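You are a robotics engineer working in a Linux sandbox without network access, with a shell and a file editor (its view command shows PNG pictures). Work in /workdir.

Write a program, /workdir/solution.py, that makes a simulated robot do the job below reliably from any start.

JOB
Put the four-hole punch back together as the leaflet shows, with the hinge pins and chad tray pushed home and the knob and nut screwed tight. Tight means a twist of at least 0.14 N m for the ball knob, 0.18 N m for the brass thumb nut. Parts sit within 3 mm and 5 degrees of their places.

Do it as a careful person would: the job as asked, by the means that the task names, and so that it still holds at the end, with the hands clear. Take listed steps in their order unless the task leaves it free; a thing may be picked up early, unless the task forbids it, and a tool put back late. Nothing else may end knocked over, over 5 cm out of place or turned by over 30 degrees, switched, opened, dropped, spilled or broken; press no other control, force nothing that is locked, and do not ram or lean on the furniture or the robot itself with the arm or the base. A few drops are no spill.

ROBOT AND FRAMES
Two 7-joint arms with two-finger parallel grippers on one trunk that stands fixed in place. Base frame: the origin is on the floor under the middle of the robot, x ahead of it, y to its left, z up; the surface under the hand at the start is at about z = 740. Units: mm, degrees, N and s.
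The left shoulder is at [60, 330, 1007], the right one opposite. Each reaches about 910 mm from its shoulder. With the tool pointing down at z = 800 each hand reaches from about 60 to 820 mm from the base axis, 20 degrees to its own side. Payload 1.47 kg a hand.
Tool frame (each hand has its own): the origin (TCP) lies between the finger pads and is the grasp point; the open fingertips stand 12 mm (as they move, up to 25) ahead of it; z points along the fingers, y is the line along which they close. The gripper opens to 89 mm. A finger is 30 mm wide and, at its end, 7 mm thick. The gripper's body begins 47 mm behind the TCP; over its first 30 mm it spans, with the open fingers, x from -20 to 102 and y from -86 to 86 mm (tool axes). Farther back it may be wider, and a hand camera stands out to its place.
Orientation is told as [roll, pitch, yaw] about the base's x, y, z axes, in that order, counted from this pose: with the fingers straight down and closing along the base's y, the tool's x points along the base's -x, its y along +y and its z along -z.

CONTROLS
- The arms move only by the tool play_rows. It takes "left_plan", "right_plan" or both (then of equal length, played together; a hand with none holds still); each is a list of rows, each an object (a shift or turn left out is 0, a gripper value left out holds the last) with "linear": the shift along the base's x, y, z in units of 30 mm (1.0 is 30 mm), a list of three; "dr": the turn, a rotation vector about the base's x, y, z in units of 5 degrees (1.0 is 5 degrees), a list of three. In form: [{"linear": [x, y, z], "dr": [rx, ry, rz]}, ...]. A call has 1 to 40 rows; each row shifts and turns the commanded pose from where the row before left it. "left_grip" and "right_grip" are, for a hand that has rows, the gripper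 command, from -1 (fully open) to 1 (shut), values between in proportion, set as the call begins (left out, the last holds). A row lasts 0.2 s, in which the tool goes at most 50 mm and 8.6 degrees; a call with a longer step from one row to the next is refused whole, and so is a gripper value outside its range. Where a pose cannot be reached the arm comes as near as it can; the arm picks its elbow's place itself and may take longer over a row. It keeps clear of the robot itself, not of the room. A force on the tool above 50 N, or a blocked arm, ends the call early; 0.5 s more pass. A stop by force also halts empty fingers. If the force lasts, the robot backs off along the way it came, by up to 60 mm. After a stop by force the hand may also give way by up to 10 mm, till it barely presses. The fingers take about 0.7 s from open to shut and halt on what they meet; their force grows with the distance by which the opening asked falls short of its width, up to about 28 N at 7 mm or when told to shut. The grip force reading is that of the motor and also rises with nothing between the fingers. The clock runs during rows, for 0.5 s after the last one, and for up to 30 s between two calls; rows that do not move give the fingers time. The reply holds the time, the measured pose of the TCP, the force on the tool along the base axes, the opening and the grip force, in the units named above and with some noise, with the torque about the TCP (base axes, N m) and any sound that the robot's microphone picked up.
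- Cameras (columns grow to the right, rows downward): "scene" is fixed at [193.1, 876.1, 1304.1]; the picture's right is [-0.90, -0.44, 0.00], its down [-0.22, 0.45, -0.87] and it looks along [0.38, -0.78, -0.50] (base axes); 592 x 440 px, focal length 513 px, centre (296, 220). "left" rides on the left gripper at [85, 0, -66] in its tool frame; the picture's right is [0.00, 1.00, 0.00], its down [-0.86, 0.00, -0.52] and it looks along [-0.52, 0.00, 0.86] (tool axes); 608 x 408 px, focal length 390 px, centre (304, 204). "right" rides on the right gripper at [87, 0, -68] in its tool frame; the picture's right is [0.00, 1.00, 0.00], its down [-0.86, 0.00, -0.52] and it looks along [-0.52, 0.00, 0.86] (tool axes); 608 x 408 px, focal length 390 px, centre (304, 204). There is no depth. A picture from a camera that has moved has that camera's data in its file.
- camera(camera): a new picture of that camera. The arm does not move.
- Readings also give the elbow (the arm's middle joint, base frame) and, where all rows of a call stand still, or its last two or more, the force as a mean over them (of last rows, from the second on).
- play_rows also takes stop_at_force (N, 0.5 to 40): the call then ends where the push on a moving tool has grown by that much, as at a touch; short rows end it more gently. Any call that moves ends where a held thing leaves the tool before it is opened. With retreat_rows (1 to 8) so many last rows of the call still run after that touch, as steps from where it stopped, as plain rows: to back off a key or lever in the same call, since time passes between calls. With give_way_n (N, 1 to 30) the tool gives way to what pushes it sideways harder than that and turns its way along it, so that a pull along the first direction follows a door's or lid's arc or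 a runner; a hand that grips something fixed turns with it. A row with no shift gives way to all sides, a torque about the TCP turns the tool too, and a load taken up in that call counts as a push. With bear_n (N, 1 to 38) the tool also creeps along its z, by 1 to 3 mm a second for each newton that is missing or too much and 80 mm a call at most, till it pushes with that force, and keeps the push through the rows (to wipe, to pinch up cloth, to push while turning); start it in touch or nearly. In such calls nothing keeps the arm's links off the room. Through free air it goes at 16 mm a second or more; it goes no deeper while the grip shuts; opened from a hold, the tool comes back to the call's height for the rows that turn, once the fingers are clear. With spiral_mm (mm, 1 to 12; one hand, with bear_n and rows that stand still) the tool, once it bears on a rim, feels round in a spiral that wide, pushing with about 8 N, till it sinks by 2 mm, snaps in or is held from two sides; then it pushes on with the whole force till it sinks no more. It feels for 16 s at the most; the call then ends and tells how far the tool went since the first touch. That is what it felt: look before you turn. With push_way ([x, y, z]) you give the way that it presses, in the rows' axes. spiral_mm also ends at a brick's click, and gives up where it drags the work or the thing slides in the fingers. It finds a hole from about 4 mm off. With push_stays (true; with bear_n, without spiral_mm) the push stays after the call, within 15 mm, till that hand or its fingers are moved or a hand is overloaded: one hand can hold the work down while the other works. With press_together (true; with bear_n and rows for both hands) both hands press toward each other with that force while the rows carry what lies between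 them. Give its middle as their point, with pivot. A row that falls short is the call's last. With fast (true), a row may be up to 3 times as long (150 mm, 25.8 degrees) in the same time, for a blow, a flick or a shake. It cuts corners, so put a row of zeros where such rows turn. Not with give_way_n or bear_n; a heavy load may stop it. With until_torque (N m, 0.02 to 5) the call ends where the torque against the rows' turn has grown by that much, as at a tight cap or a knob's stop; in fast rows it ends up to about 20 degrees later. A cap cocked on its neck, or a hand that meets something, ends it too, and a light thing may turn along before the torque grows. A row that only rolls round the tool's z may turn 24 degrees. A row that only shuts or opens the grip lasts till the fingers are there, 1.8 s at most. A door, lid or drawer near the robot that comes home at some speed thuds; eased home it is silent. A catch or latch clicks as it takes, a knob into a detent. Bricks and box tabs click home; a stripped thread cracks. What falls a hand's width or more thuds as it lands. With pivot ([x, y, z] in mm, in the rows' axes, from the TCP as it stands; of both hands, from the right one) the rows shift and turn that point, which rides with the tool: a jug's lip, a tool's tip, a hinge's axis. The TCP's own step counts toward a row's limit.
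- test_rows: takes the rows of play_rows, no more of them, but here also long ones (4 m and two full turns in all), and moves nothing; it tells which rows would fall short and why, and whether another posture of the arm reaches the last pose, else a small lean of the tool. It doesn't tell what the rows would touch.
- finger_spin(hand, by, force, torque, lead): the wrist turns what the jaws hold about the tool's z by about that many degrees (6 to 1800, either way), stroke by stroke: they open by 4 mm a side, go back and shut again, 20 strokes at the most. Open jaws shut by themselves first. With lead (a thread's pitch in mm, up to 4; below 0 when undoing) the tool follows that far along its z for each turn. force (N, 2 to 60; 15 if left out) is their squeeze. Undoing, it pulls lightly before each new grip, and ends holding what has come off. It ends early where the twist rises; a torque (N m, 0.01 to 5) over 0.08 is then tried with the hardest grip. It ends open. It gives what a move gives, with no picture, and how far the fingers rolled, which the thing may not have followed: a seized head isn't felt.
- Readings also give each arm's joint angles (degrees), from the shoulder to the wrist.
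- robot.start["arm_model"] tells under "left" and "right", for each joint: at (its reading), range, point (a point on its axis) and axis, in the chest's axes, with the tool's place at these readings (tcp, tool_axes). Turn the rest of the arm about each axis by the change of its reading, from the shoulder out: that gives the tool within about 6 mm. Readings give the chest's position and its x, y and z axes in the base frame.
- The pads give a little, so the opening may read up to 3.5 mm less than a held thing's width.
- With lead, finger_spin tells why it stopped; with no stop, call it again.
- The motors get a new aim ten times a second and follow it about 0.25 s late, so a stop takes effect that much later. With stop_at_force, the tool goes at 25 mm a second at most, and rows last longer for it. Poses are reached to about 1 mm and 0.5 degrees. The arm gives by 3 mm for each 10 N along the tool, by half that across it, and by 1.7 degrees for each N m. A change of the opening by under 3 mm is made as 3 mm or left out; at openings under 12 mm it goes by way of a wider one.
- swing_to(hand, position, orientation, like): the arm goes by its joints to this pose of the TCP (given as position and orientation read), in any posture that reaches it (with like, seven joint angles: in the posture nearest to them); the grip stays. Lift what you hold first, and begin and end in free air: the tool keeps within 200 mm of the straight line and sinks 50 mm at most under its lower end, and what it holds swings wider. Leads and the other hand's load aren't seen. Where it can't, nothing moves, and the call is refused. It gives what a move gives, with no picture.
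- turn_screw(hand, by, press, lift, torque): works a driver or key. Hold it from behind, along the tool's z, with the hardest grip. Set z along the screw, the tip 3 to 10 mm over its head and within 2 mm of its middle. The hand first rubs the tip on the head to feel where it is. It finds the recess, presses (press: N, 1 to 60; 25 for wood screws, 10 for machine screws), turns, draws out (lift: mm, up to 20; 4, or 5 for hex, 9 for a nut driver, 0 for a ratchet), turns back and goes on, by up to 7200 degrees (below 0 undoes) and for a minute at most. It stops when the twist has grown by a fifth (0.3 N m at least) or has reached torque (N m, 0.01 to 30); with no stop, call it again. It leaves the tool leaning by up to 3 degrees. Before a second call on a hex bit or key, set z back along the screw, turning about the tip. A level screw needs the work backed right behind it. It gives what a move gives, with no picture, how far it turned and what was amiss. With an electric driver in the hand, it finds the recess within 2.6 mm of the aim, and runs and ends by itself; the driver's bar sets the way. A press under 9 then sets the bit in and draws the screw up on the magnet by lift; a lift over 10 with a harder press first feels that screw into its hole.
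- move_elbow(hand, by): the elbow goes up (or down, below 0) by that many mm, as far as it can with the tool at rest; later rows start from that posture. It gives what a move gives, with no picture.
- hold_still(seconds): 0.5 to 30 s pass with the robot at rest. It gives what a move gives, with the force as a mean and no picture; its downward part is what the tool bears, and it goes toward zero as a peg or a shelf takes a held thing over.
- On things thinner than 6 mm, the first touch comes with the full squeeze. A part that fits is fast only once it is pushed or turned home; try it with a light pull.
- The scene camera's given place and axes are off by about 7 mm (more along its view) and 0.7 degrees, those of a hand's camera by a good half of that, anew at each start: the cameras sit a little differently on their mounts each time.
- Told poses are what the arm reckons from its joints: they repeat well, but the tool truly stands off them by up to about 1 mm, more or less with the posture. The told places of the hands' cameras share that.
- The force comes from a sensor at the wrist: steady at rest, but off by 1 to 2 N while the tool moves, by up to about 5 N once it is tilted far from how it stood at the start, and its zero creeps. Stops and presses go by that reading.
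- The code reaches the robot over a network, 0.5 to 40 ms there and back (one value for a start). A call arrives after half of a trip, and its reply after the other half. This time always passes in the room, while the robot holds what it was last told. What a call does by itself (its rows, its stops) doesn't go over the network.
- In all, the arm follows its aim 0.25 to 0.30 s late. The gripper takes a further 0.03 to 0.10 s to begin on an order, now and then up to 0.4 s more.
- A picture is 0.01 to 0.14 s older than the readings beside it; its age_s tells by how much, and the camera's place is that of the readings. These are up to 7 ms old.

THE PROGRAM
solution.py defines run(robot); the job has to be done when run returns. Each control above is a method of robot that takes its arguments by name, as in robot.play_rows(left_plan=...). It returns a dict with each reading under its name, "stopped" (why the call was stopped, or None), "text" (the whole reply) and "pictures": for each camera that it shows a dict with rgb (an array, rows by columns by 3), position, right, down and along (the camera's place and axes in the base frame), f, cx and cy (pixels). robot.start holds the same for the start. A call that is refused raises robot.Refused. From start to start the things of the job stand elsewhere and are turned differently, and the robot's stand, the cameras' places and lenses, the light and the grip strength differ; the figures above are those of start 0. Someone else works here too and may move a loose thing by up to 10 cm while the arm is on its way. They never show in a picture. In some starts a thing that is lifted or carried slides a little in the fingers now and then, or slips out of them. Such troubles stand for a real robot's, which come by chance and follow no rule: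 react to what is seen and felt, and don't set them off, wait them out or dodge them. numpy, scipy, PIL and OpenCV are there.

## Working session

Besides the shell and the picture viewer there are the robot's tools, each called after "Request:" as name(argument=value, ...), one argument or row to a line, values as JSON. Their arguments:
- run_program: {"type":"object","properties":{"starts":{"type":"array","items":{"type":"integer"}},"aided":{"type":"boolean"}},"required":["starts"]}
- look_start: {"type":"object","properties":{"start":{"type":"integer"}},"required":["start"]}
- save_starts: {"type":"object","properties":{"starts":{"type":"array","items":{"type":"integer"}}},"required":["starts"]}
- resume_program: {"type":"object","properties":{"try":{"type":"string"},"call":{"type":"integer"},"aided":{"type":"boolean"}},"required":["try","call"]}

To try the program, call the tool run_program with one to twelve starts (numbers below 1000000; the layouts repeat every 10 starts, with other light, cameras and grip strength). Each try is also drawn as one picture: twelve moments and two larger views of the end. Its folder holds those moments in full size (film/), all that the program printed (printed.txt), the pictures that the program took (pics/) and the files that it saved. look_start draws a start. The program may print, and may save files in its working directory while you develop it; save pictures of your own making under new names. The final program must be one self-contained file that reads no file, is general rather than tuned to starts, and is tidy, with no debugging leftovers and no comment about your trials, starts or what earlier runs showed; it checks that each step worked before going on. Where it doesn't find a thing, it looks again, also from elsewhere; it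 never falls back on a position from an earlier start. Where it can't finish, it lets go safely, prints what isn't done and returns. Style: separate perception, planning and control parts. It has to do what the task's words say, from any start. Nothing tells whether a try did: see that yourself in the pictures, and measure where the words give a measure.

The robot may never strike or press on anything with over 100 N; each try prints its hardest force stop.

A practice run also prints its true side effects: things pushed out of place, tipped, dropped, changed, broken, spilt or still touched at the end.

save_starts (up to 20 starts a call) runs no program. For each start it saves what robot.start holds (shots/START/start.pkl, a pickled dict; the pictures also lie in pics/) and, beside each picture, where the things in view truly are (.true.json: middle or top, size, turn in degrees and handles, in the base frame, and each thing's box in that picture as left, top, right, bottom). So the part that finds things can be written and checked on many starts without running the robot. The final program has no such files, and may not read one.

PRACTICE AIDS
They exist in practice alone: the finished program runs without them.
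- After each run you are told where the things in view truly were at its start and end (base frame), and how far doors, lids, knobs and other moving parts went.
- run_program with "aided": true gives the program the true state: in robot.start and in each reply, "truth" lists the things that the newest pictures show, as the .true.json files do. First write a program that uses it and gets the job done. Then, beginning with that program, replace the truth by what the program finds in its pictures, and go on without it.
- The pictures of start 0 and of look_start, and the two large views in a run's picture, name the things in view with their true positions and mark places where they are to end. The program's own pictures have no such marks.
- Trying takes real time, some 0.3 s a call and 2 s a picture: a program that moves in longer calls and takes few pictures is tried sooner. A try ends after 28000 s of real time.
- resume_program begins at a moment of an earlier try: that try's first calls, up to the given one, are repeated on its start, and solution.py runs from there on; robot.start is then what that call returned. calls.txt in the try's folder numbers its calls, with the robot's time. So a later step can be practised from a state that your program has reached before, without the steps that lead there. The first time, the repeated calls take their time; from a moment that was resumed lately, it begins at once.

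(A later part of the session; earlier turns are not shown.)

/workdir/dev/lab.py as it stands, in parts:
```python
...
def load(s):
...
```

```bash
cd /workdir/dev; cat src/30_reach.py src/35_plan.py
```

```text
# ======================================================================================
# Planning: reach
# ======================================================================================

TOOL_DOWN = np.diag([-1.0, 1.0, -1.0, 1.0])

# stretch: from shoulder to wrist; room: how much nearer the wrist may come to the body;
# bend: of the wrist; twist: of the last joint, 0 and 360 at its ends.
Posture = namedtuple("Posture", "stretch room bend twist")


def tool_pose(position, yaw, pitch=0.0):
    return frame(*position, pitch=pitch, yaw=yaw) @ TOOL_DOWN


def tool_angles(pose):
    return Rotation.from_matrix((pose @ TOOL_DOWN)[:3, :3]).as_euler("xyz", degrees=True)


class Reach:
    """What an arm can do with its elbow up."""

    UPPER_ARM, FOREARM, WRIST_BACK, WRIST_OFFSET = 297.7, 351.2, 247.0, 76.0

    def __init__(self, shoulder):
        self.shoulder = shoulder
        self.side = np.sign(shoulder[1])

    def posture(self, pose):
        axis = pose[:3, 2]
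        hub = pose[:3, 3] - self.WRIST_BACK * axis - self.shoulder
        forearm = unit(hub * [1, 1, 0])
        for _ in range(3):
            outward = unit(forearm - (forearm @ axis) * axis)
            wrist = hub - self.WRIST_OFFSET * outward
            stretch = np.linalg.norm(wrist)
            cosine = ((stretch ** 2 + self.FOREARM ** 2 - self.UPPER_ARM ** 2)
                      / (2 * stretch * self.FOREARM))
            rise = np.arcsin(wrist[2] / stretch) - np.arccos(np.clip(cosine, -1, 1)) - 0.22
            forearm = unit(wrist * [1, 1, 0]) * np.cos(rise) + UP * np.sin(rise)
        bend = np.degrees(np.arctan2(forearm @ outward, forearm @ axis))
        twist = -self.side * bearing([-outward @ pose[:3, 0], outward @ pose[:3, 1]])
        x, y = (wrist + self.shoulder)[:2]
        room = min(np.hypot(x, max(abs(y) - 160, 0)) - 175, stretch - 175)
        return Posture(stretch, room, bend, (twist + 18) % 360 - 18)

    def passable(self, pose):
        posture = self.posture(pose)
        return posture.stretch < 650 and posture.room > -10

    def strain(self, pose):
        """How awkward the pose is: 0 if it is easy, infinite if it is out of reach."""
        stretch, room, bend, twist = self.posture(pose)
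        if stretch > 642 or room < 0 or bend < 12 or (stretch > 600 and not 6 < twist < 354):
            return np.inf
        return (max(stretch - 610, 0) / 20 + max(50 - room, 0) / 20 + max(30 - bend, 0) / 8
                + max(10 - twist, 0) / 10 + max(twist - 320, 0) / 10)

    def wound_angles(self, pose, twist):
        """The tool's angles, with whole turns added to the yaw to suit the twist."""
        angles = tool_angles(pose)
        expected = bearing(pose[:3, 3] - self.shoulder) + self.side * twist
        angles[2] = expected + wrap(angles[2] - expected)
        return angles

    def path(self, start, last_joint, poses, stride):
        """Poses in short steps from the start through the given ones."""
        position, angles = start[:3, 3], self.wound_angles(start, last_joint + 170)
        for pose in poses:
            shift = pose[:3, 3] - position
            turn = self.wound_angles(pose, self.posture(pose).twist) - angles
            if abs(wrap(turn[2])) < 12 and np.linalg.norm(shift[:2]) < 40:
                turn[2] = wrap(turn[2])
            count = int(max(np.linalg.norm(shift) / stride, np.linalg.norm(turn) / 8) + 0.9999)
            for share in np.arange(1, count + 1) / count:
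                yield frame(*position + share * shift, *angles + share * turn) @ TOOL_DOWN
            position, angles = position + shift, angles + turn


# ======================================================================================
# Planning: grasps, viewpoints and routes
# ======================================================================================

Grasp = namedtuple("Grasp", "cost held width")
Transfer = namedtuple("Transfer", "cost arm grasp pick opening put")
Goal = namedtuple("Goal", "pose back sight coaxial", defaults=(None, False))

RELEASE_PLAY = 7.0
HOVER = 8.0
LIFT = 55.0  # clears every loose part, also one that has been moved unseen
TRAY_LEFT_OUT = 36.0  # the knob is in the hand's way from there on, unless it only pushes


@lru_cache(maxsize=None)
def grasps(kind):
    """The ways to hold a part, the plainest first. `held` is its pose in the tool's frame."""
    result = []
    for rank, (grip, width, depth) in enumerate(kind.grips):
        for flip, lean, aside, share in itertools.product(
                (0,) if kind.round else (0, 180), range(-180, 180, 10),
                (0, -6, 6, -11, 11, -13.5, 13.5), (1, 0.55)):
            held = (frame(aside, 0, fingertip(width) - share * depth)
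                    @ inverse(grip @ tool_pose((0, 0, 0), flip, lean)))
            cost = rank + min(abs(lean), 60) / 20 + (aside / 9) ** 2 + 3 * (1 - share)
            result.append(Grasp(cost, held, width))
    return sorted(result, key=first)


def gap_between(shape, pose, other_shape, other_pose, limit):
    """The distance between two shapes, or the limit if that is less."""
    relative = inverse(other_pose) @ pose
    apart = np.linalg.norm(carry(relative, shape.centre) - other_shape.centre)
    if apart < shape.radius + other_shape.radius + limit:
        limit = other_shape.gap(carry(relative, shape.points), limit)
        limit = shape.gap(carry(inverse(relative), other_shape.points), limit)
    return limit


class Planner:
    """Chooses poses that are in reach and clear of the scene."""

    def __init__(self, scene, arms):
        self.scene, self.arms = scene, arms

    def clearance(self, arm, tool, opening, limit, skip=None):
        """How far the hand and its load stay from everything else, up to the limit."""
        own = [(fingers(round(opening)), tool), (HAND, tool)]
        if arm.load and arm.load is not skip:
            own.append((arm.load.shape, tool @ arm.held))
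        obstacles = [(thing.shape, thing.pose) for thing in self.scene.things if thing is not skip]
        obstacles += [(HAND, other.pose) for other in self.arms if other is not arm]
        for body, obstacle in itertools.product(own, obstacles):
            limit = gap_between(*body, *obstacle, limit)
            if limit <= 0:
                break
        return limit

    def headroom(self, tool, opening, arm=None):
        """The height over the table of the fingers, of the hand less a margin, and of any load."""
        bodies = [(fingers(round(opening)), tool), (HAND, shifted(tool, -8 * UP))]
        if arm and arm.load:
            bodies.append((arm.load.shape, tool @ arm.held))
        return min(carry(pose, shape.corners)[:, 2].min() for shape, pose in bodies) - self.scene.table

    def stances(self, arm, kind, grasp, goal):
        """The (cost, tool pose) options, within reach, for holding a part at the goal."""
        options = []
        for twin in kind.twins:
            tool = goal.pose @ twin @ inverse(grasp.held)
            if abs(tool[2, 1]) < 0.03 and tool[2, 2] < -0.42 and self.headroom(tool, grasp.width) > 1:
                cost = max(arm.reach.strain(tool), arm.reach.strain(shifted(tool, goal.back)))
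                cost += (angle_between(tool[:3, 2], -UP) / 30) ** 2
                if goal.sight is not None:
                    cost += (wrap(bearing(-tool[:3, 0]) - bearing(goal.sight)) / 70) ** 2
                options.append((cost + arm.reach.posture(tool).twist / 200, tool))
        return sorted((option for option in options if option[0] < np.inf), key=first)

    def clearest(self, arm, options, goal, openings, thing, budget):
        """The cheapest option, once nearness to other things is counted in, or None."""
        best = None
        for (cost, tool), (rank, opening) in itertools.product(options, enumerate(openings)):
            cost += 0.5 * rank
            gap = 9.0
            for shift in (0, goal.back / 2, goal.back, goal.back + 30 * UP):
                if gap > 1.2 and cost + (9 - gap) ** 2 / 16 < budget:
                    gap = self.clearance(arm, shifted(tool, shift), opening, gap, thing)
            if gap > 1.2 and cost + (9 - gap) ** 2 / 16 < budget:
                budget = cost + (9 - gap) ** 2 / 16
                best = budget, tool, opening
        return best

    def transfer(self, thing, goal, source=None, budget=30.0):
        """The best way for one hand to take the thing to the goal, or None."""
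        best = None
        origin = Goal(thing.pose if source is None else source, LIFT * UP)
        for grasp, arm in itertools.product(grasps(thing.kind), self.arms):
            if goal.coaxial and (grasp.held[2, 2] > -0.999 or abs(grasp.held[0, 3]) > 0.1):
                continue
            left = budget - grasp.cost - 0.3 * arm.parked
            picks = left > 0 and self.stances(arm, thing.kind, grasp, origin)
            puts = picks and self.stances(arm, thing.kind, grasp, goal)
            if not puts or gap_between(thing.shape, grasp.held,
                                       fingers(round(grasp.width + 6)), np.eye(4), 2) < 1.2:
                continue
            put = self.clearest(arm, puts, goal, [grasp.width + RELEASE_PLAY], thing,
                                left - picks[0][0])
            pick = put and self.clearest(arm, picks, origin, [grasp.width + 16, grasp.width + 8],
                                         thing, left - put[0])
            if pick:
                budget += put[0] + pick[0] - left - 0.1
                best = Transfer(budget, arm, grasp, pick[1], pick[2], put[1])
        return best

    def goal_of(self, seat):
        bed = self.scene.bed.pose
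        way = bed[:3, :3] @ seat.way
        out = TRAY_LEFT_OUT * (seat.kind is TRAY)
        return Goal(shifted(self.scene.pose_of(seat), -out * way), (out - seat.depth - HOVER) * way,
                    bed[:3, 0] if way[2] < -0.5 else way, seat.kind in (KNOB, NUT))

    def free_spots(self, thing):
        """Points on the table with room round them, the handiest first."""
        others = [other for other in self.scene.things if other is not thing]
        spots = []
        for point in grid(330, 30) + [400, 0, self.scene.table]:
            if self.scene.in_the_open(point[None], 70):
                room = min(other.shape.gap(carry(inverse(other.pose), [point + 8 * UP, point + 70 * UP]),
                                           thing.shape.radius + 70) for other in others)
                spots.append((np.hypot(point[0] - 400, point[1] / 3) / 3 - room, point))
        return [point for _, point in sorted(spots, key=first)]

    def stopover(self, thing, goal, budget):
        """A goal on the table, and the transfer to it, from which the goal is easier to reach."""
        def tilt(pose):
            return min(angle_between((pose @ twin)[:3, 2], UP) for twin in thing.kind.twins)

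        best = None, None
        rests = [rest for rest in thing.kind.rests[thing.kind is PIN:]
                 if tilt(rest.pose) < tilt(thing.pose) + 30]
        for point, rest in itertools.product(self.free_spots(thing)[:9:4], rests):
            for yaw in range(0, 1 if rest.round else 360, 45):
                halt = Goal(frame(*point, yaw=yaw) @ rest.pose, LIFT * UP)
                there = self.transfer(thing, halt, budget=min(budget, 30))
                if there and self.room_for(thing, halt.pose):
                    onward = self.transfer(thing, goal, halt.pose)
                    righted = tilt(rest.pose) < tilt(thing.pose) - 45
                    cost = there.cost + (onward.cost if onward else 40 if righted else np.inf)
                    if cost < budget:
                        budget, best = cost, (there, rest)
            if budget < 20 and best[0]:
                break
        return best

    def room_for(self, thing, pose):
        return all(gap_between(thing.shape, pose, other.shape, other.pose, 10) >= 10
                   for other in self.scene.things if other is not thing)

    def put_aside(self, arm):
        """A tool pose that sets the load on the table, in the way that it rested before."""
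        thing, grasp = arm.load, Grasp(0, arm.gripped, arm.opening)
        for point, yaw in itertools.product(self.free_spots(thing), range(0, 360, 45)):
            halt = Goal(frame(*point, yaw=yaw) @ thing.rest.pose, LIFT * UP)
            for cost, tool in self.stances(arm, thing.kind, grasp, halt)[:1]:
                if cost < 6 and self.clearance(arm, tool, arm.opening + RELEASE_PLAY, 8) >= 8:
                    return tool
        return None

    def swing(self, arm, tool, opening):
        """How far the hand can roll round its load from that pose, back and forward."""
        def free(angle):
            joint = arm.last_joint - arm.reach.side * angle
            return (abs(joint) <= max(160, abs(arm.last_joint))
                    and self.clearance(arm, tool @ frame(yaw=angle), opening, 2.5, arm.load) >= 2.5)

        forward = max(itertools.takewhile(free, range(3, 180, 3)), default=0)
        return min(itertools.takewhile(free, range(-3, forward - 180, -3)), default=0), forward

    def prod(self, point, way, skip):
        """The arm and the tool pose that push a point level, with the corner of shut fingers."""
        options = []
        for arm, tilt, sense in itertools.product(self.arms, (30, 34, 38), (1, -1)):
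            tool = tool_pose((0, 0, 0), bearing(sense * way), -sense * tilt)
            tool[:3, 3] = point - carry(tool, (-16 * sense, 0, fingertip(0)))
            gap = self.clearance(arm, tool, 0, 9, skip)
            cost = arm.reach.strain(shifted(tool, -50 * way)) + (9 - gap) ** 2 / 16
            if gap > 1 and self.headroom(tool, 0) > 1 and cost < np.inf:
                options.append((cost + np.linalg.norm(turn_between(arm.aim, tool)) / 90, arm, tool))
        return min(options, key=first)[1:] if options else (None, None)

    def overlook(self, arm, tool, point):
        """A pose near the given one, turned alike, whose camera looks steeply down at the point."""
        for share, rise in itertools.product((1, 0.6, 0), (0, 20, 40, 65)):
            eye = shifted(tool, rise * UP) @ arm.camera.mount
            ray = eye[:3, :3] @ [0, -0.3, 1]
            spot = eye[:3, 3] + ray * (point[2] - eye[2, 3]) / ray[2]
            pose = shifted(tool, rise * UP + share * (point - spot))
            if arm.reach.strain(pose) < np.inf and self.clearance(arm, pose, arm.opening, 8) >= 8:
                return pose
        return tool

    def vantage(self, point, span, pitch=15.0, yaw=None, arms=None):
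        """The arm and the tool pose from which a camera best sees the point from so far away."""
        options = []
        for arm, turn, tilt in itertools.product(arms or self.arms, range(-180, 180, 15),
                                                 range(-30, 31, 5)):
            tool = tool_pose((0, 0, 0), turn, tilt)
            tool[:3, 3] = point - carry(tool @ arm.camera.mount, (0, 0, span))
            cost = arm.reach.strain(tool) + abs(tilt - pitch) / 10 + 0.7 * arm.parked
            cost += arm.reach.posture(tool).twist / 90 if yaw is None else abs(wrap(turn - yaw)) / 30
            options.append((cost, arm, tool))
        for cost, arm, tool in sorted(options, key=first):
            if cost < np.inf and self.clearance(arm, tool, 89, 25) >= 25:
                return arm, tool
        return None, None

    def route(self, arm, goal):
        """Poses that lead the hand up, across and down to the goal, or None."""
        start = arm.aim
        inward = (arm.reach.shoulder + [330, 0, 0] - (start[:3, 3] + goal[:3, 3]) / 2) * [1, 0, 0]
        lowest = max(min(start[2, 3], goal[2, 3]), *(
            pose[2, 3] + LIFT - 3 - self.headroom(pose, arm.opening, arm) for pose in (start, goal)))
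        rises = (0, 12, 30, 55, 85, 120, 160, 200, 250)
        for margin, detour, rise in itertools.product((14, 5), (0, 0.5, 1), rises):
            height = lowest + rise
            above = [shifted(pose, max(height - pose[2, 3], 0) * UP) for pose in (start, goal)]
            poses = [above[0], *(shifted(pose, detour * inward) for pose in above if detour),
                     above[1]]
            steps = above + list(arm.reach.path(above[0], arm.last_joint, poses[1:], 15))
            if (all(map(arm.reach.passable, steps))
                    and all(self.clearance(arm, step, arm.opening, margin) >= margin
                            for step in steps)):
                return poses + [goal]
        return None
```

```bash
cd /workdir/dev; cat src/40_arm.py src/50_job.py; cat build.py debug.py m1.py tr.sh ed.py
```

```text
# ======================================================================================
# Control: the arms
# ======================================================================================

class Trouble(Exception):
    """A step did not work as meant."""


class Link:
    """The robot's controls, with its newest readings."""

    def __init__(self, robot):
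        self.robot = robot
        self.readings = robot.start

    def call(self, control, **arguments):
        try:
            reply = getattr(self.robot, control)(**arguments)
        except self.robot.Refused as refusal:
            raise Trouble(f"{control} was refused: {refusal}") from refusal
        if "left_position" in reply:
            self.readings = reply
        return reply


class Arm:
    """One arm with its gripper and camera. `aim` is the pose that it is told to hold."""

    def __init__(self, link, name):
        self.link, self.name = link, name
        start = link.robot.start
        shoulder = np.add(start["arm_model"][name]["point"][0], start["chest position"])
        self.reach = Reach(shoulder)
        self.camera = Camera(start["pictures"][name], self.pose)
        self.aim, self.readings_of_aim = self.pose, 1
        self.load = self.held = self.gripped = None
        self.parked = False

    def reading(self, what):
        return self.link.readings[f"{self.name}_{what}"]

    @property
    def pose(self):
        return frame(*self.reading("position"), *self.reading("orientation")) @ TOOL_DOWN

    @property
    def force(self):
        return np.array(self.reading("force"), float)

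    @property
    def opening(self):
        return float(self.reading("width"))

    @property
    def last_joint(self):
        return self.reading("joint angles")[6]

    def look(self):
        reply = self.link.call("camera", camera=self.name)
        return View(reply["pictures"][self.name], self.camera, self.opening)

    def rows(self, poses, stride):
        """The rows that lead through the poses, turning the way that the wrist can."""
        rows, last = [], self.aim
        for pose in self.reach.path(self.aim, self.last_joint, poses, stride):
            rows.append({"linear": ((pose[:3, 3] - last[:3, 3]) / 30).tolist(),
                         "dr": (turn_between(last, pose) / 5).tolist()})
            last = pose
        return rows

    def play(self, rows, **options):
        return self.link.call("play_rows", **{f"{self.name}_plan": rows}, **options)

    def grip(self, opening):
        return {f"{self.name}_grip": float(np.clip(1 - opening / 44.6, -1, 1))}

    def open_to(self, opening):
        self.play([{}], **self.grip(opening))

    def holds(self):
        return self.load is not None and self.opening > 4

    def give_up(self, why):
        self.aim, self.readings_of_aim = self.pose, 0
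        raise Trouble(f"the {self.name} arm {why}")

    def move(self, *poses, stride=40.0, rest=1):
        """Goes through free air by way of the poses, and rests for so many rows."""
        rows = self.rows(poses, stride) + [{}] * rest
        for start in range(0, len(rows), 40):
            stopped = self.play(rows[start:start + 40])["stopped"]
            if stopped:
                self.give_up(stopped)
        self.note_aim(poses[-1])

    def note_aim(self, meant):
        """Updates the aim from where the unloaded tool has come to rest."""
        shift, turn = self.pose[:3, 3] - meant[:3, 3], turn_between(meant, self.pose)
        if np.linalg.norm(shift) > 1.8 or np.linalg.norm(turn) > 1.0:
            self.readings_of_aim = 0
        self.readings_of_aim += 1
        share = max(1 / self.readings_of_aim, 0.25)
        self.aim = shifted(meant, share * shift)
        self.aim[:3, :3] = Rotation.from_rotvec(share * turn, True).as_matrix() @ meant[:3, :3]
        if np.linalg.norm(shift) > 8 or np.linalg.norm(turn) > 5:
            self.give_up("fell short of its aim")

    def feel(self, goal, force, stride):
        """Goes toward the goal till something pushes back with that force; tells if it did."""
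        rows, way = self.rows([goal], stride), unit(goal[:3, 3] - self.aim[:3, 3])
        for start in range(0, len(rows), 40):
            stopped = self.play(rows[start:start + 40], stop_at_force=force)["stopped"]
            if stopped and "as much as was asked" not in stopped:
                self.give_up(stopped)
            if stopped:
                self.aim = shifted(goal, way * ((self.pose[:3, 3] - goal[:3, 3]) @ way))
                return True
        self.note_aim(goal)
        return False

    def roll(self, angle, opening, step=22.0, **options):
        """Sets the opening, then rolls the hand round its axis; gives why it stopped, if it did."""
        count = int(abs(angle) / step) + 1
        row = {"dr": (self.aim[:3, 2] * angle / count / 5).tolist()}
        stopped = self.play([{}] + [row] * count, **self.grip(opening), **options)["stopped"]
        if stopped:
            angle = bearing((inverse(self.aim) @ self.pose)[:3, 0])
        self.aim = self.aim @ frame(yaw=angle)
        return stopped


# ======================================================================================
# Control: the job
# ======================================================================================

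class Job:
    def __init__(self, robot):
        self.link = Link(robot)
        self.arms = [Arm(self.link, name) for name in ("right", "left")]
        self.scene = self.planner = None

    # ---- moving about

    def go(self, arm, pose, rest=2):
        for other in self.arms:
            if other is not arm:
                self.park(other)
        self.travel(arm, pose, rest)

    def travel(self, arm, pose, rest):
        poses = self.planner.route(arm, pose) if self.planner else [pose]
        if poses is None:
            raise Trouble(f"the {arm.name} hand has no clear way")
        arm.parked = False
        arm.move(*poses, rest=rest)

    def park(self, arm):
        if not arm.parked:
            side = arm.reach.side
            self.travel(arm, tool_pose((330, 480 * side, 1050), 60 * side), 0)
            arm.parked = True

    def look_at(self, point, span, **wishes):
        arm, tool = self.planner.vantage(point, span, **wishes)
        if arm is None:
            return []
        self.go(arm, tool)
        return [arm.look()]

    # ---- getting to know the table

    def explore(self):
        views, bed_views = [], []
        for arm in self.arms:
            side = arm.reach.side
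            self.go(arm, tool_pose((420, 100 * side, 1040), 0, 15))
            views.append(arm.look())
            views[-1].learn_table()
            if self.scene is None:
                self.find_bed(arm, views[-1:])
            bed = self.scene.bed.pose
            for y, span, yaw, pitch in ((60, 330, 0, 5), (80, 260, 50, 10), (90, 240, 0, -15)):
                bed_views += self.look_at(carry(bed, (0, side * y, 30)), span, pitch=pitch,
                                          yaw=side * yaw, arms=[arm])
            for x, y in ((-170, 110), (0, 200), (100, 290), (90, 450), (-170, 400)):
                views += self.look_at(carry(bed, (x, side * y, 0)), 400, arms=[arm])
        bed = calibrate(bed_views, BED.shape, self.scene.bed.pose)
        self.scene = Scene(Thing(BED, bed, BED.rests[0]))
        self.planner = Planner(self.scene, self.arms)
        self.scene.update(views + bed_views[::3], bed[:3, 3], np.array([380, 660]))

    def find_bed(self, arm, views):
        chart = Chart(views, USUAL_TABLE, np.array([550, 0]), np.array([350, 700]))
        found = sorted(chart.candidates(BED, 0.3), key=first)
        bed = found[-1][1]
        if bed.pose[0, 0] < 0:
            bed.pose = bed.spot @ frame(yaw=180) @ bed.rest.pose
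        self.scene = Scene(bed)
        self.scene.things.append(Thing(STAND, bed.pose @ frame(60)))
        self.planner = Planner(self.scene, self.arms)

    # ---- handling a part

    def fetch(self, seat):
        goal = self.planner.goal_of(seat)
        things = sorted(self.scene.loose(seat.kind), key=lambda thing: thing.centre[1])
        thing = things[0]
        plan = self.planner.transfer(thing, goal)
        if plan is None:
            raise Trouble("no way to carry it")
        self.pick(thing, plan)
        return plan

    def pick(self, thing, plan):
        arm = plan.arm
        offset = inverse(thing.pose) @ plan.pick
        arm.open_to(plan.opening)
        above = shifted(plan.pick, (120 if thing.kind.large else 55) * UP)
        self.go(arm, self.planner.overlook(arm, above, thing.centre))
        self.scene.settle(thing, [arm.look()])
        if thing.score < 0.25:
            raise Trouble("it is not where it was")
        tool = thing.pose @ offset
        self.go(arm, shifted(tool, 25 * UP), rest=0)
        if arm.feel(tool, 5, 4):
            raise Trouble("the fingers met something")
        before = arm.pose
        arm.open_to(0)
        if not -4 < arm.opening - plan.grasp.width < 2:
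            raise Trouble("the fingers missed it")
        self.scene.things.remove(thing)
        arm.load = thing
        arm.held = shifted(plan.grasp.held, (inverse(before) @ tool)[:3, 3] * [1, 0, 1])
        arm.move(shifted(arm.aim, 30 * UP), stride=12, rest=0)

    def sight(self, arm, seat, views):
        scene, load = self.scene, arm.load
        load.pose = views[-1].tool @ arm.held
        pads = views[-1].tool @ frame(z=fingertip(arm.opening) - 7)
        load.pose = fit(load.shape, load.pose, views[-1:], (0.1, 0.3, 0.6, 0.1, 0.2, 0.1),
                        scene.near(load), pads)
        arm.held = inverse(views[-1].tool) @ load.pose
        for view in views:
            view.mask_load(load.shape, arm.held)
        scene.move_bed(fit(BED.shape, scene.bed.pose, views, (1, 1, 1, 0, 0, 0.2),
                           scene.near(scene.bed), frame(*load.centre)))
        if seat.base:
            base = scene.fitted(seat.base)
            pivot, play = PLAY[base.kind]
            base.pose = fit(base.shape, base.pose, views, play, scene.near(base), base.pose @ pivot)

    def install(self, seat):
        plan = self.fetch(seat)
        arm, goal = plan.arm, self.planner.goal_of(seat)
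        twin = inverse(goal.pose) @ plan.put @ plan.grasp.held
        hover, views = shifted(plan.put, goal.back), []
        for pose in (self.planner.overlook(arm, hover, goal.pose[:3, 3] + goal.back / 2), hover):
            self.go(arm, pose)
            views.append(arm.look())
        self.sight(arm, seat, views)
        goal = self.planner.goal_of(seat)
        tool = goal.pose @ twin @ inverse(arm.held)
        way = -unit(goal.back)
        {LEVER: self.lay_lever, KNOB: self.screw, NUT: self.screw, TRAY: self.slide_tray}.get(seat.kind, self.insert)(
            arm, tool, way, seat.depth)
        self.release(arm, seat)

    def insert(self, arm, tool, way, depth, force=6.0, beyond=12.0):
        across = np.cross(way, tool[:3, 1])
        search = [across * a + tool[:3, 1] * b for a, b in SEARCH]
        offset, short, free = np.zeros(3), depth, None
        while search:
            arm.move(shifted(tool, offset - (short + 3) * way))
            free = arm.force if free is None else free
            arm.feel(shifted(tool, offset + beyond * way), force, 1.4)
            short = (tool[:3, 3] - arm.pose[:3, 3]) @ way
            push = np.cross(way, np.cross(arm.force - free, way))
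            print(arm.load.kind.name, offset, round(short, 1), push, (inverse(tool) @ arm.pose)[:2, 3])
            if short < 2.5:
                return
            if np.linalg.norm(push) > 1:
                offset = offset + 0.8 * unit(push)
                search.pop()
            else:
                offset = search.pop(0)
        raise Trouble("it does not go in")

    def lay_lever(self, arm, tool, way, depth):
        """Lowers the lever a little ahead of its stops, and slides it back to them."""
        back = self.scene.bed.pose[:3, 0]
        self.insert(arm, shifted(tool, -2 * back), way, depth)
        home = shifted(arm.aim, 2 * back)
        arm.open_to(arm.opening + RELEASE_PLAY + 1)
        arm.feel(shifted(home, 20 * back), 8, 1.5)
        print("lever end", arm.pose[:3, 3] - tool[:3, 3], arm.opening)
        arm.move(home)

    def screw(self, arm, tool, way, depth):
        """Sets the knob or nut on its stud, and turns it stroke by stroke till it is tight."""
        self.insert(arm, shifted(tool, -THREAD * way), way, depth - THREAD, 3.5)
        wide = arm.opening + RELEASE_PLAY
        arm.open_to(wide)
        centred = shifted(arm.aim, (arm.pose[:3, 3] - arm.aim[:3, 3]) / 2)
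        arm.move(shifted(centred, (THREAD - 1) * way))
        back, forward = self.planner.swing(arm, arm.aim, wide)
        print("swing", back, forward)
        angle = 0
        for _ in range(int(12 * 360 / (forward - back))):
            arm.roll(back - angle, wide)
            begin = arm.aim
            snug = arm.roll(forward - back, 0, until_torque=0.12)
            angle = back + bearing((inverse(begin) @ arm.aim)[:3, 0])
            if snug:
                arm.play([{}] * 2)
                for torque in (0.3, 0.3):
                    arm.roll(back - angle, wide)
                    tight = arm.roll(40, 0, 2, until_torque=torque)
                    angle = back + bearing((inverse(begin) @ arm.aim)[:3, 0])
                break
        arm.roll(-angle, wide)

    def slide_tray(self, arm, tool, way, depth):
        self.insert(arm, tool, way, depth - TRAY_LEFT_OUT, beyond=0)
        arm.open_to(arm.opening + RELEASE_PLAY)
        arm.move(shifted(arm.aim, -30 * way))
        tray, arm.load = arm.load, None
        end = carry(self.scene.bed.pose, (BED_FRONT + TAB_END, 0, 20))
        arm, tool = self.planner.prod(end, way, None)
        start = shifted(tool, -(TRAY_LEFT_OUT + 12) * way)
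        self.go(arm, start)
        arm.look()
        arm.open_to(0)
        arm.feel(shifted(tool, 10 * way), 6, 2)
        print("tray", (tool[:3, 3] - arm.pose[:3, 3]) @ way)
        arm.feel(shifted(tool, 25 * way), 14, 1.5)
        print("tray", (tool[:3, 3] - arm.pose[:3, 3]) @ way)
        arm.move(start)
        arm.load = tray

    def release(self, arm, seat):
        arm.open_to(arm.opening + RELEASE_PLAY + 1)
        thing, arm.load = arm.load, None
        thing.pose, thing.seat, thing.rest = self.scene.pose_of(seat), seat.name, None
        self.scene.things.append(thing)
        arm.move(shifted(arm.aim, 40 * UP), stride=15, rest=2)
        arm.look()


THREAD = 6.4
SEARCH = [(1.2, 0), (-1.2, 0), (0, 1.2), (0, -1.2), (2.4, 0), (-2.4, 0)]
"""build.py final | build.py MAIN.py [RUN LABEL]"""
import sys,glob,pickle,base64
src=''.join(open(f).read() for f in sorted(glob.glob('/workdir/dev/src/*.py')))
if sys.argv[1]!='final':
    st=None
    if len(sys.argv)>2:
        st=pickle.load(open(glob.glob(f'/workdir/runs/{sys.argv[2]}*')[0]+'/states.pkl','rb'))[sys.argv[3]]; print('resume at call',st['n']); st=base64.b64encode(pickle.dumps(st)).decode()
    src+=open('/workdir/dev/debug.py').read()+f'STATE={st!r}\n'+open(sys.argv[1]).read()
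open('/workdir/solution.py','w').write(src.rstrip('\n')+'\n'); compile(src,'s','exec')


# ---------------------------------------------------------------- development harness
import pickle, base64, time, traceback
np.set_printoptions(precision=2, suppress=True, linewidth=200)
N = [0]; VLOG = []; STATES = {}; TRACE = open('trace.txt', 'w')
def T(*a): print(f'[{N[0]}]', *a, file=TRACE, flush=True)
def six(M): return np.r_[M[:3, 3], Rotation.from_matrix(M[:3, :3]).as_euler('xyz', degrees=True)]
KINDS = {k.name: k for k in LARGE_KINDS + SMALL_KINDS}
_call = Link.call
def call(self, control, **a):
    r = _call(self, control, **a); N[0] += 1
    h = a.get('hand') or a.get('camera') or ('left' if 'left_plan' in a else 'right')
    if control == 'camera':
        VLOG.append(dict(n=N[0], cam=h, pic={k: v for k, v in r['pictures'][h].items() if k != 'rgb'}, opening=self.readings[h + '_width'], truth=r.get('truth'), state=snap(JOB[0])))
    else:
        extra = {k: v for k, v in r.items() if not k.startswith(('left_', 'right_', 'chest', 'left joints', 'right joints', 'stopped in')) and k not in ('t', 'text', 'pictures', 'truth') and v}
        if 'stopped' in extra: extra['stopped'] = extra['stopped'].replace("the force on the tool changed by as much as was asked; the commanded pose now lies on the row's line, as far along as the tool got", 'touch')
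        a = {k: np.round(v, 2).tolist() if isinstance(v, (float, list)) and not k.endswith('plan') else v for k, v in a.items()}
        T(r.get('t'), control[:6], h[0], len(a.get(h + '_plan', [])), {k: v for k, v in a.items() if not k.endswith('plan')} or '', r[h + '_position'], r[h + '_orientation'], 'F', r[h + '_force'], 'M', r[h + '_moment'], 'w', r[h + '_width'], r[h + '_finger_force'], 'j7', r[h + '_joint angles'][6], 'el', r[h + '_elbow'][2], extra or '')
    return r
Link.call = call
def snap(job):
    th = lambda t: (t.kind.name, t.pose.copy(), t.kind.rests.index(t.rest) if t.rest else None, t.seat, t.score, None if t.kind.name in KINDS else t.shape.corners)
    sc = job.scene
    return dict(n=N[0], things=sc and [th(t) for t in sc.things], outline=sc and sc.table_outline, table=sc and sc.table,
                arms=[dict({k: v for k, v in vars(a).items() if k not in ('link', 'reach', 'camera', 'load')}, shoulder=a.reach.shoulder, cam=dict(vars(a.camera)), load=a.load and th(a.load)) for a in job.arms])
def restore(robot, st):
    def th(n, p, r, place, score, corners):
        k = KINDS.get(n) or Kind(n, Shape([Solid(corners)], step=8), [])
        t = Thing(k, p, None if r is None else k.rests[r]); t.seat = place; t.score = score; return t
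    job = Job.__new__(Job); job.link = robot and Link(robot); job.arms = []
    for d in st['arms']:
        d = dict(d); a = Arm.__new__(Arm); a.link = job.link; a.reach = Reach(d.pop('shoulder')); a.camera = Camera.__new__(Camera); vars(a.camera).update(d.pop('cam'))
        vars(a).update(d); a.load = a.load and th(*a.load); job.arms.append(a)
    things = [th(*t) for t in st['things']]; job.scene = sc = Scene(things[0]); sc.things = things; sc.table_outline = st['outline']; sc.table = st['table']
    sc.fences = [t for t in things if t.kind.name not in KINDS]; job.planner = Planner(sc, job.arms); N[0] = st['n']
    return job
def wrap_method(cls, name, before=None, after=None):
    f = getattr(cls, name)
    def g(self, *a, **k):
        x = before and before(self, *a, **k); t = time.process_time(); r = f(self, *a, **k)
        if after: after(self, x, r, time.process_time() - t, *a, **k)
        return r
    setattr(cls, name, g)
JOB = [None]
def mark(label): STATES[label] = snap(JOB[0]); T('=====', label)
wrap_method(Job, 'install', lambda j, seat: mark(seat.name))
wrap_method(Planner, 'transfer', None, lambda p, x, r, t, th, *a, **k: T('transfer', th.kind.name, th.centre, '%.1fs' % t, r and (r.arm.name, round(r.cost, 1), tool_angles(r.pick), tool_angles(r.put), r.grasp.held[:3, 3])))
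wrap_method(Job, 'sight', lambda j, a, *r, **k: (j.scene.bed.pose, a.held), lambda j, x, r, t, a, *q, **k: T('sight bed', six(inverse(x[0]) @ j.scene.bed.pose), 'held', a.held[:3, 3] - x[1][:3, 3], turn_between(x[1], a.held)))
wrap_method(Scene, 'settle', lambda s, th, v: th.pose, lambda s, x, r, t, th, v: len(v) == 1 and T('settle', th.kind.name, six(inverse(x) @ th.pose), round(th.score, 2)))
def run(robot):
    try:
        if STATE: JOB[0] = restore(robot, pickle.loads(base64.b64decode(STATE)))
        else: JOB[0] = Job(robot)
        main(JOB[0])
    except Exception: print(traceback.format_exc()[-900:])
    finally:
        pickle.dump(VLOG, open('views.pkl', 'wb')); pickle.dump(STATES, open('states.pkl', 'wb'))
def main(job):
    if not STATE: job.explore()
    for seat in leaflet():
        if not job.scene.fitted(seat.name): job.install(seat)
    mark('end')
#!/bin/bash
# tr.sh RUNPREFIX : compact trace
sed -e 's/ j7.*el [0-9.]*//' -e "s/{'stop_at_force': /{/" -e 's/play_r //' -e 's/array(//g' -e 's/np.float64//g' -e 's/, /,/g' -e 's/  */ /g' /workdir/runs/$1*/trace.txt
def sub(p,*pairs):
    p=[f for f in __import__('glob').glob('/workdir/dev/src/'+p+'*')+['/workdir/dev/'+p]][0]; s=open(p).read()
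    for a,b in zip(pairs[::2],pairs[1::2]):
        if isinstance(a,tuple):
            i=s.index(a[0]); j=s.index(a[1],i) if a[1] else len(s); s=s[:i]+b+s[j:]
        else:
            assert a in s,(p,a); s=s.replace(a,b)
    open(p,'w').write(s)
```

```bash
cd /workdir/dev; cat lab.py m2.py t9.py mont.py; ls ../runs | tail -30; ls ../runs/021*; ls ../runs/021*/film | head -20
```

```text
import sys,pickle,glob,time,os
for f in sorted(glob.glob('/workdir/dev/src/*.py')): exec(compile(open(f).read(),f,'exec'))
from PIL import Image
np.set_printoptions(precision=2,suppress=True,linewidth=170)
def rundir(s): return sorted(glob.glob(f'/workdir/runs/*_start{s}'))[0] if isinstance(s,int) else '/workdir/runs/'+s
def load(s):
    d=rundir(s); L=pickle.load(open(d+'/log.pkl','rb')); C={}; V=[]
    for l in L:
        h=l['cam']; st=l['state']
        if h not in C: C[h]=Camera(l['pic'],frame(*st[h+'_position'],*st[h+'_orientation'])@TOOL_DOWN)
        v=View(l['pic'],C[h],st[h+'_width']); v.tag=l.get('tag'); v.hand=h; V.append(v)
    for i in ((5,15) if len(V)==20 else (28,36)): V[i].learn_table()
    S=pickle.load(open(d+'/start.pkl','rb')) if os.path.exists(d+'/start.pkl') else None
    return C,V,S
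def true_bed(S):
    t=[t for t in S['truth'] if t['name']=='punch bed'][0]
    return frame(*t['centre'][:2],t['foot_top_z'][0],yaw=t['yaw']+90)@frame(-5.5)
def tile(ims,cols,out='/workdir/pics/m.png'):
    cols=min(cols,len(ims))
    while len(ims)%cols: ims.append(ims[0]*0)
    Image.fromarray(np.vstack([np.hstack(ims[i:i+cols]) for i in range(0,len(ims),cols)])).save(out)
def overlay(items,size=300,cols=6,out='/workdir/pics/m.png',masked=True,gam=.7,pad=20):
    ims=[]
    for shape,pose,v in items:
        p,px,n=visible_edges(shape,pose,v,masked=masked)
        if not len(px): continue
        c=(px.min(0)+px.max(0))/2; s=size/(np.ptp(px,axis=0).max()+pad)
        M=np.array([[-s,0,size/2+s*c[0]],[0,-s,size/2+s*c[1]]])
        im=cv2.warpAffine((255*(v.rgb/255.)**gam).astype(np.uint8),M,(size,size),flags=cv2.INTER_CUBIC)
        for q in px@M[:,:2].T+M[:,2]: cv2.circle(im,(int(q[0]*8),int(q[1]*8)),5,(0,255,0),-1,cv2.LINE_AA,3)
        ims.append(im)
    tile(ims,cols,out)
def fitdims(name,make,dims,pose,views,spread=(9,9,0.01,0,0,9),ds=3,reaches=(6,5,4,3,2,2,1.5,1.5),per=0.15):
    keys=list(dims); d0=np.array([dims[k] for k in keys],float); n=len(keys); val=np.zeros(6+n+3*len(views))
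    mk=lambda v:make(**dict(zip(keys,d0+v[6:6+n])))
    P=lambda v,i:shifted(frame(*pose[:3,3])@frame(*v[:6])@frame(*-pose[:3,3])@pose,v[6+n+3*i:9+n+3*i] if i is not None else 0)
    from scipy.spatial import cKDTree
    for r in reaches:
        sh=mk(val); ms=[Matches(sh,P(val,i),v,r) for i,v in enumerate(views)]
        D=[]
        for k in range(n):
            v2=val.copy(); v2[6+k]+=1e-3; s2=mk(v2); t=cKDTree(s2.points)
            D.append([np.clip((s2.points[t.query(m.points)[1]]-m.points)/1e-3,-3,3) for m in ms])
        base=[m.points.copy() for m in ms]; v0=val.copy()
        def err(v):
            o=[]
            for i,m in enumerate(ms):
                m.points=base[i]+sum(D[k][i]*(v[6+k]-v0[6+k]) for k in range(n)); o.append(m.errors(P(v,i)))
            return np.concatenate(o)
        val=solve(err,np.concatenate([m.weights for m in ms]),val,np.r_[spread,[ds]*n,[per]*3*len(views)],.7*r)
    T=P(val,None); print(name,T[:3,3],round(bearing(T[:,0]),2),{k:round(float(x),2) for k,x in zip(keys,d0+val[6:6+n])},'res',np.median(abs(err(val))).round(2))
    fitdims.per=val[6+n:].reshape(-1,3); fitdims.dims=d0+val[6:6+n]
    return [(mk(val),P(val,i),v) for i,v in enumerate(views)]
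def loadcal(s,f='cal1.pkl'):
    C,V,S=load(s); val=pickle.load(open('/workdir/dev/'+f,'rb'))[s]
    for k,c in enumerate(C.values()): c.correction=frame(*val[6+6*k:12+6*k])
    return C,V,S,(true_bed(S) if S else np.eye(4))@frame(*val[:6])
class FakeArm:
    def __init__(s,n,cam):
        k=1 if n=='left' else -1; s.name=n; s.reach=Reach(np.array([60,330*k,1007.])); s.load=None; s.parked=True; s.aim=s.pose=tool_pose([330,k*480,1050],k*60); s.camera=cam; s.opening=89; s.last_joint=-140
def loadscene(s):
    C,V,S,bed=loadcal(s); T,o=pickle.load(open(f'/workdir/dev/scene{s}.pkl','rb')); K={k.name:k for k in LARGE_KINDS+SMALL_KINDS}
    th=[Thing(K[n],p,K[n].rests[r]) if n in K else Thing(Kind(n,Shape([Solid(r)],step=8),[]),p) for n,p,r in T]
    sc=Scene(th[0]); sc.things=th; sc.table_outline=o; sc.fences=[t for t in th if not t.rest]
    return sc,Planner(sc,[FakeArm(n,C[n]) for n in('left','right')])
_src=open('/workdir/dev/debug.py').read(); N=[0]; KINDS={k.name:k for k in LARGE_KINDS+SMALL_KINDS}
exec(_src[_src.index('def restore'):_src.index('def wrap_method')]); exec(_src[_src.index('def six'):_src.index('KINDS =')])
class Run:
    """Run('009').at(n) -> (view, job before the picture); after(n) -> job at the next picture"""
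    def __init__(s,name): s.dir=glob.glob(f'/workdir/runs/{name}*')[0]; s.L={l['n']:l for l in pickle.load(open(s.dir+'/views.pkl','rb'))}; s.ns=sorted(s.L)
    def job(s,n): return restore(None,s.L[n]['state'])
    def after(s,n): return s.job(s.ns[min(s.ns.index(n)+1,len(s.ns)-1)])
    def view(s,n,job=None):
        l=s.L[n]; job=job or s.job(s.ns[-1]); a=[a for a in job.arms if a.name==l['cam']][0]
        if not hasattr(s,'files'): s.files=sorted([f for f in glob.glob(s.dir+'/pics/*.png') if not os.path.basename(f).startswith('000')],key=lambda f:int(os.path.basename(f).split('_')[0]))
        v=View(dict(l['pic'],rgb=np.array(Image.open(s.files[s.ns.index(n)]).convert('RGB'))),a.camera,l['opening']); v.arm=a; v.truth=l['truth']; v.n=n; return v
    def at(s,n): j=s.job(n); return s.view(n,j),j
def crop(v,point,half,size=300,items=(),gam=.75):
    c=v.project(point); s=size/(2*half*v.scale(point)); M=np.array([[-s,0,size/2+s*c[0]],[0,-s,size/2+s*c[1]]])
    im=cv2.warpAffine((255*(v.rgb/255.)**gam).astype(np.uint8),M,(size,size),flags=cv2.INTER_CUBIC)
    for k,(sh,p,*o) in enumerate(items):
        for q in visible_edges(sh,p,v,*o)[1]@M[:,:2].T+M[:,2]: cv2.circle(im,(int(q[0]*8),int(q[1]*8)),4,[(0,255,0),(255,0,0),(0,255,255)][k%3],-1,cv2.LINE_AA,3)
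    cv2.putText(im,str(getattr(v,'n','')),(2,12),0,.4,(255,255,0)); return im
def main(job):
    for t,s in zip([t for t in job.scene.things if t.seat is not None],leaflet()): t.seat=s.name
    for seat in leaflet():
        if not job.scene.fitted(seat.name): job.install(seat)
    mark('end')
exec(open('/workdir/dev/lab.py').read())
for s in map(int,sys.argv[1:]):
    sc,P=loadscene(s); o=[]
    for seat in leaflet():
        g=P.goal_of(seat); th=min(sc.loose(seat.kind),key=lambda t:distance(t.pose,g.pose)+(t.score<.2)*999); t=time.time(); tr=P.transfer(th,g)
        o.append(seat.kind.name.split()[-1][:3]+(' NONE' if not tr else ' %s%.0f/p%.0f,%.0f'%(tr.arm.name[0],tr.cost,tool_angles(tr.put)[1],tool_angles(tr.put)[2]))+(' (%.0fs)'%(time.time()-t) if time.time()-t>2 else ''))
        th.pose=g.pose; th.rest=None
    print(s,'|'.join(o))
import sys,glob,numpy as np
from PIL import Image, ImageDraw
def mont(files,out,cols=3,rot=False,scale=1.0,crop=None,gamma=1.0):
    ims=[]
    for f in files:
        im=Image.open(f).convert('RGB')
        if crop: im=im.crop(crop)
        if gamma!=1: im=Image.fromarray((255*(np.array(im)/255.)**gamma).astype(np.uint8))
        if rot: im=im.rotate(180)
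        if scale!=1: im=im.resize((int(im.width*scale),int(im.height*scale)),Image.LANCZOS)
        ImageDraw.Draw(im).text((3,3),f.split('/')[-1],fill=(255,255,0)); ims.append(im)
    w=max(i.width for i in ims);h=max(i.height for i in ims)
    cols=min(cols,len(ims))
    M=Image.new('RGB',(w*cols,h*((len(ims)+cols-1)//cols)))
    for k,i in enumerate(ims): M.paste(i,(k%cols*w,k//cols*h))
    M.save(out)
if __name__=='__main__':
    import argparse
    a=argparse.ArgumentParser(); a.add_argument('files',nargs='+'); a.add_argument('-c',type=int,default=3); a.add_argument('-r',action='store_true'); a.add_argument('-s',type=float,default=1); a.add_argument('-g',type=float,default=1); a.add_argument('--crop'); a.add_argument('-o',default='/workdir/pics/m.png')
    a=a.parse_args(); mont(a.files,a.o,a.c,a.r,a.s,eval(a.crop) if a.crop else None,a.g)
002_start0
003_start0
005_start0
006_start0
007_start60
008_start61
008_start62
008_start63
008_start64
008_start65
008_start66
008_start67
008_start68
008_start69
009_start61
010_start61
011_start61
012_start61
013_start61
014_start61
015_start61
016_start61
017_start61
018_start61
019_start61
020_start61
021_start61
calls.txt
film
film.png
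pics
printed.txt
solution.py
states.pkl
trace.txt
views.pkl
00_354s.png
01_423s.png
02_472s.png
03_559s.png
04_623s.png
05_728s.png
06_809s.png
07_944s.png
08_1047s.png
09_1224s.png
10_1357s.png
11_1527s.png
```

View /workdir/start0/pics/000_scene.png

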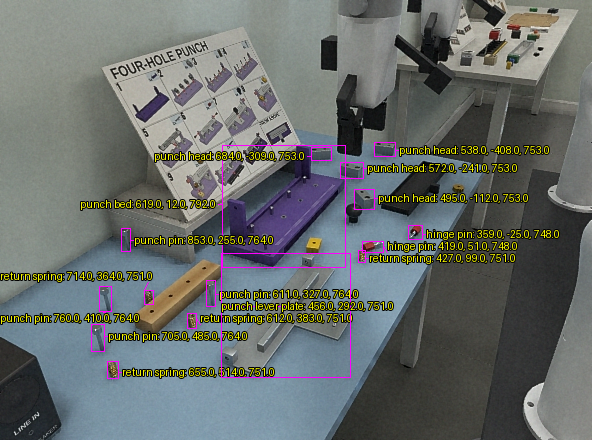

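```bash
cd /workdir/dev; python mont.py ../runs/021*/film/11_*.png -c 1 -s 0.8; python -c "
from PIL import Image; print(Image.open('/workdir/pics/m.png').size)"; cat ../shots/60/pics/*scene*.true.json | python -c "
import sys,json
for t in json.load(sys.stdin): print({k:v for k,v in t.items() if k!='box'})" | cut -c1-330 | head -30
```

```text
(512, 320)Traceback (most recent call last):
  File "<string>", line 3, in <module>
    for t in json.load(sys.stdin): print({k:v for k,v in t.items() if k!='box'})
                                                         ^^^^^^^
AttributeError: 'str' object has no attribute 'items'
```

View /workdir/pics/m.png

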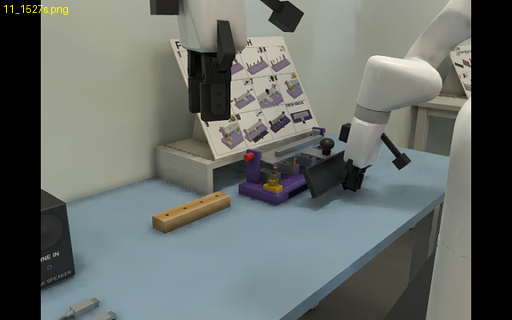

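```bash
cd /workdir/dev; python -c "
import json,glob
d=json.load(open(glob.glob('../shots/60/pics/*scene*.true.json')[0]))
for k,v in d.items():
    print(k)
    if isinstance(v,list):
        for t in v[:30]: print('  ',str({a:b for a,b in t.items() if a not in('box',)})[:230])
"; ./tr.sh 021 | tail -22 | cut -c1-220
```

```text
time_s
things
   {'name': 'punch bed', 'centre': [619.0, 12.0, 783.0], 'size': [356.0, 112.0, 105.0], 'yaw': -91.0, 'tilt': 0, 'foot_top_z': [731.0, 836.0]}
   {'name': 'punch head', 'centre': [495.0, -112.0, 744.0], 'size': [24.0, 51.0, 26.0], 'yaw': -136.0, 'tilt': 0, 'foot_top_z': [731.0, 757.0]}
   {'name': 'return spring', 'centre': [655.0, 514.0, 742.0], 'size': [12.0, 11.0, 22.0], 'yaw': 33.0, 'tilt': 0, 'foot_top_z': [731.0, 753.0]}
   {'name': 'punch pin', 'centre': [853.0, 255.0, 755.0], 'size': [14.0, 14.0, 48.0], 'yaw': -107.0, 'tilt': 0, 'foot_top_z': [731.0, 779.0]}
   {'name': 'punch head', 'centre': [538.0, -408.0, 744.0], 'size': [24.0, 51.0, 26.0], 'yaw': 96.0, 'tilt': 0, 'foot_top_z': [731.0, 757.0]}
   {'name': 'return spring', 'centre': [612.0, 383.0, 742.0], 'size': [12.0, 11.0, 22.0], 'yaw': 24.0, 'tilt': 0, 'foot_top_z': [731.0, 753.0]}
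   {'name': 'punch pin', 'centre': [760.0, 410.0, 755.0], 'size': [14.0, 14.0, 48.0], 'yaw': 25.0, 'tilt': 0, 'foot_top_z': [731.0, 779.0]}
   {'name': 'punch head', 'centre': [572.0, -241.0, 744.0], 'size': [24.0, 51.0, 26.0], 'yaw': -97.0, 'tilt': 0, 'foot_top_z': [731.0, 757.0]}
   {'name': 'return spring', 'centre': [427.0, 99.0, 742.0], 'size': [12.0, 11.0, 22.0], 'yaw': -95.0, 'tilt': 0, 'foot_top_z': [731.0, 753.0]}
   {'name': 'punch pin', 'centre': [611.0, 327.0, 755.0], 'size': [14.0, 14.0, 48.0], 'yaw': 36.0, 'tilt': 0, 'foot_top_z': [731.0, 779.0]}
   {'name': 'punch head', 'centre': [684.0, -309.0, 744.0], 'size': [24.0, 51.0, 26.0], 'yaw': 123.0, 'tilt': 0, 'foot_top_z': [731.0, 757.0]}
   {'name': 'return spring', 'centre': [714.0, 364.0, 742.0], 'size': [12.0, 11.0, 22.0], 'yaw': 38.0, 'tilt': 0, 'foot_top_z': [731.0, 753.0]}
   {'name': 'punch pin', 'centre': [705.0, 485.0, 755.0], 'size': [14.0, 14.0, 48.0], 'yaw': 6.0, 'tilt': 0, 'foot_top_z': [731.0, 779.0]}
   {'name': 'punch lever plate', 'centre': [456.0, 292.0, 742.0], 'size': [280.0, 136.0, 23.0], 'yaw': -91.0, 'tilt': 0, 'foot_top_z': [731.0, 754.0]}
   {'name': 'hinge pin', 'centre': [419.0, 51.0, 738.0], 'size': [17.0, 17.0, 44.0], 'yaw': -37.0, 'tilt': 90, 'foot_top_z': [727.0, 750.0]}
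   {'name': 'hinge pin', 'centre': [359.0, -25.0, 738.0], 'size': [17.0, 17.0, 44.0], 'yaw': -8.0, 'tilt': 90, 'foot_top_z': [727.0, 750.0]}
[1105] 1490.9 l 13 [330.3,478.6,1048.8] [0.0,0.0,60.3] F [-0.2,0.5,-0.9] M [-0.08,-0.01,-0.01] w 38.4 0.0 
[1106] 1495.1 r 18 [292.3,-354.3,894.9] [0.2,-9.9,175.8] F [0.2,0.7,0.5] M [-0.1,0.01,0.01] w 27.6 0.1 
[1107] settle chad tray [ 0.63 -1.01 0. 0. 0. 0.1 ] 0.68
[1108] 1496.5 r 4 [345.4,-355.9,800.6] [0.1,-10.1,175.9] F [0.5,1.0,0.5] M [-0.14,0.07,0.02] w 27.6 0.2 
[1109] 1498.5 r 7 {5} [346.0,-356.6,774.6] [0.2,-10.0,175.8] F [0.3,0.3,0.0] M [-0.05,0.04,0.0] w 27.6 0.2 
[1110] 1499.4 r 1 {'right_grip': 1.0} [345.9,-356.6,774.6] [0.1,-10.0,175.8] F [0.1,0.7,0.1] M [-0.14,0.0,0.01] w 12.0 27.8 
[1111] 1500.5 r 3 [344.7,-356.1,805.2] [0.2,-9.9,175.8] F [0.2,0.3,-0.7] M [-0.05,0.0,0.0] w 12.0 27.8 
[1112] 1507.9 r 33 [388.7,-70.6,823.6] [0.1,-10.9,-0.6] F [-3.8,1.0,4.2] M [-0.08,-0.35,0.01] w 12.0 27.8 
[1114] 1511.0 r 12 [388.7,-76.2,780.1] [0.0,-9.3,-1.2] F [-1.9,0.8,-0.4] M [-0.1,0.01,0.04] w 12.0 27.8 
[1115] sight bed [ 0. 0. 0. 0. 0. -0.] held [-0.02 0. -0.63] [-0.05 -0.02 0.04]
[1116] 1512.0 r 2 [389.8,-74.6,779.0] [-0.1,-10.3,-1.2] F [-9.0,-2.2,-1.0] M [0.08,-0.28,-0.06] w 12.0 27.9 
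[1117] 1513.6 r 24 {6.0} [390.9,-74.6,778.1] [-0.2,-10.3,-1.2] F [-0.7,0.1,-0.2] M [0.0,0.02,0.0] w 12.0 27.9 {'stopped': 'stopped in row 5 (right hand): touch'}
[1118] 1514.5 r 2 [388.1,-72.3,780.1] [-0.2,-10.3,-1.2] F [-0.1,0.1,-0.3] M [-0.01,0.04,-0.01] w 12.0 28.2 
[1119] 1516.2 r 25 {6.0} [390.8,-72.4,780.2] [-0.2,-10.4,-1.2] F [-1.0,0.2,-0.4] M [-0.01,0.01,-0.01] w 12.0 27.6 {'stopped': 'stopped in row 6 (right hand): touch'}
[1120] 1517.2 r 2 [388.1,-72.0,780.9] [-0.2,-10.3,-1.3] F [-0.1,0.0,-0.3] M [0.0,0.04,-0.01] w 12.0 28.1 
[1121] 1519.0 r 26 {6.0} [390.9,-71.1,780.4] [-0.2,-10.3,-1.2] F [-1.3,0.0,-0.8] M [0.01,0.03,-0.02] w 12.0 28.2 {'stopped': 'stopped in row 6 (right hand): touch'}
[1122] 1519.9 r 2 [387.9,-70.8,780.7] [-0.2,-10.3,-1.3] F [0.2,0.2,-0.5] M [-0.03,0.08,-0.01] w 12.0 28.3 
[1123] 1521.5 r 26 {6.0} [390.9,-70.5,780.5] [-0.2,-10.4,-1.2] F [-1.2,0.4,-0.3] M [-0.04,-0.05,0.01] w 12.0 28.1 {'stopped': 'stopped in row 5 (right hand): touch'}
[1124] 1522.5 r 2 [387.8,-69.9,781.5] [-0.2,-10.3,-1.2] F [0.2,0.3,-0.4] M [-0.04,0.08,-0.02] w 12.0 27.9 
[1125] 1524.2 r 26 {6.0} [391.0,-69.5,781.2] [-0.2,-10.3,-1.2] F [-1.6,0.1,-1.1] M [-0.04,0.02,0.0] w 12.0 27.5 {'stopped': 'stopped in row 6 (right hand): touch'}
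[1126] 1525.2 r 2 [388.0,-68.8,781.4] [-0.2,-10.3,-1.2] F [0.2,0.1,-0.3] M [-0.02,0.08,-0.01] w 12.0 28.0 
[1127] 1526.8 r 25 {6.0} [391.1,-68.4,780.8] [-0.2,-10.3,-1.2] F [-1.1,0.1,-0.6] M [-0.02,0.03,0.02] w 12.0 28.0 {'stopped': 'stopped in row 6 (right hand): touch'}
```

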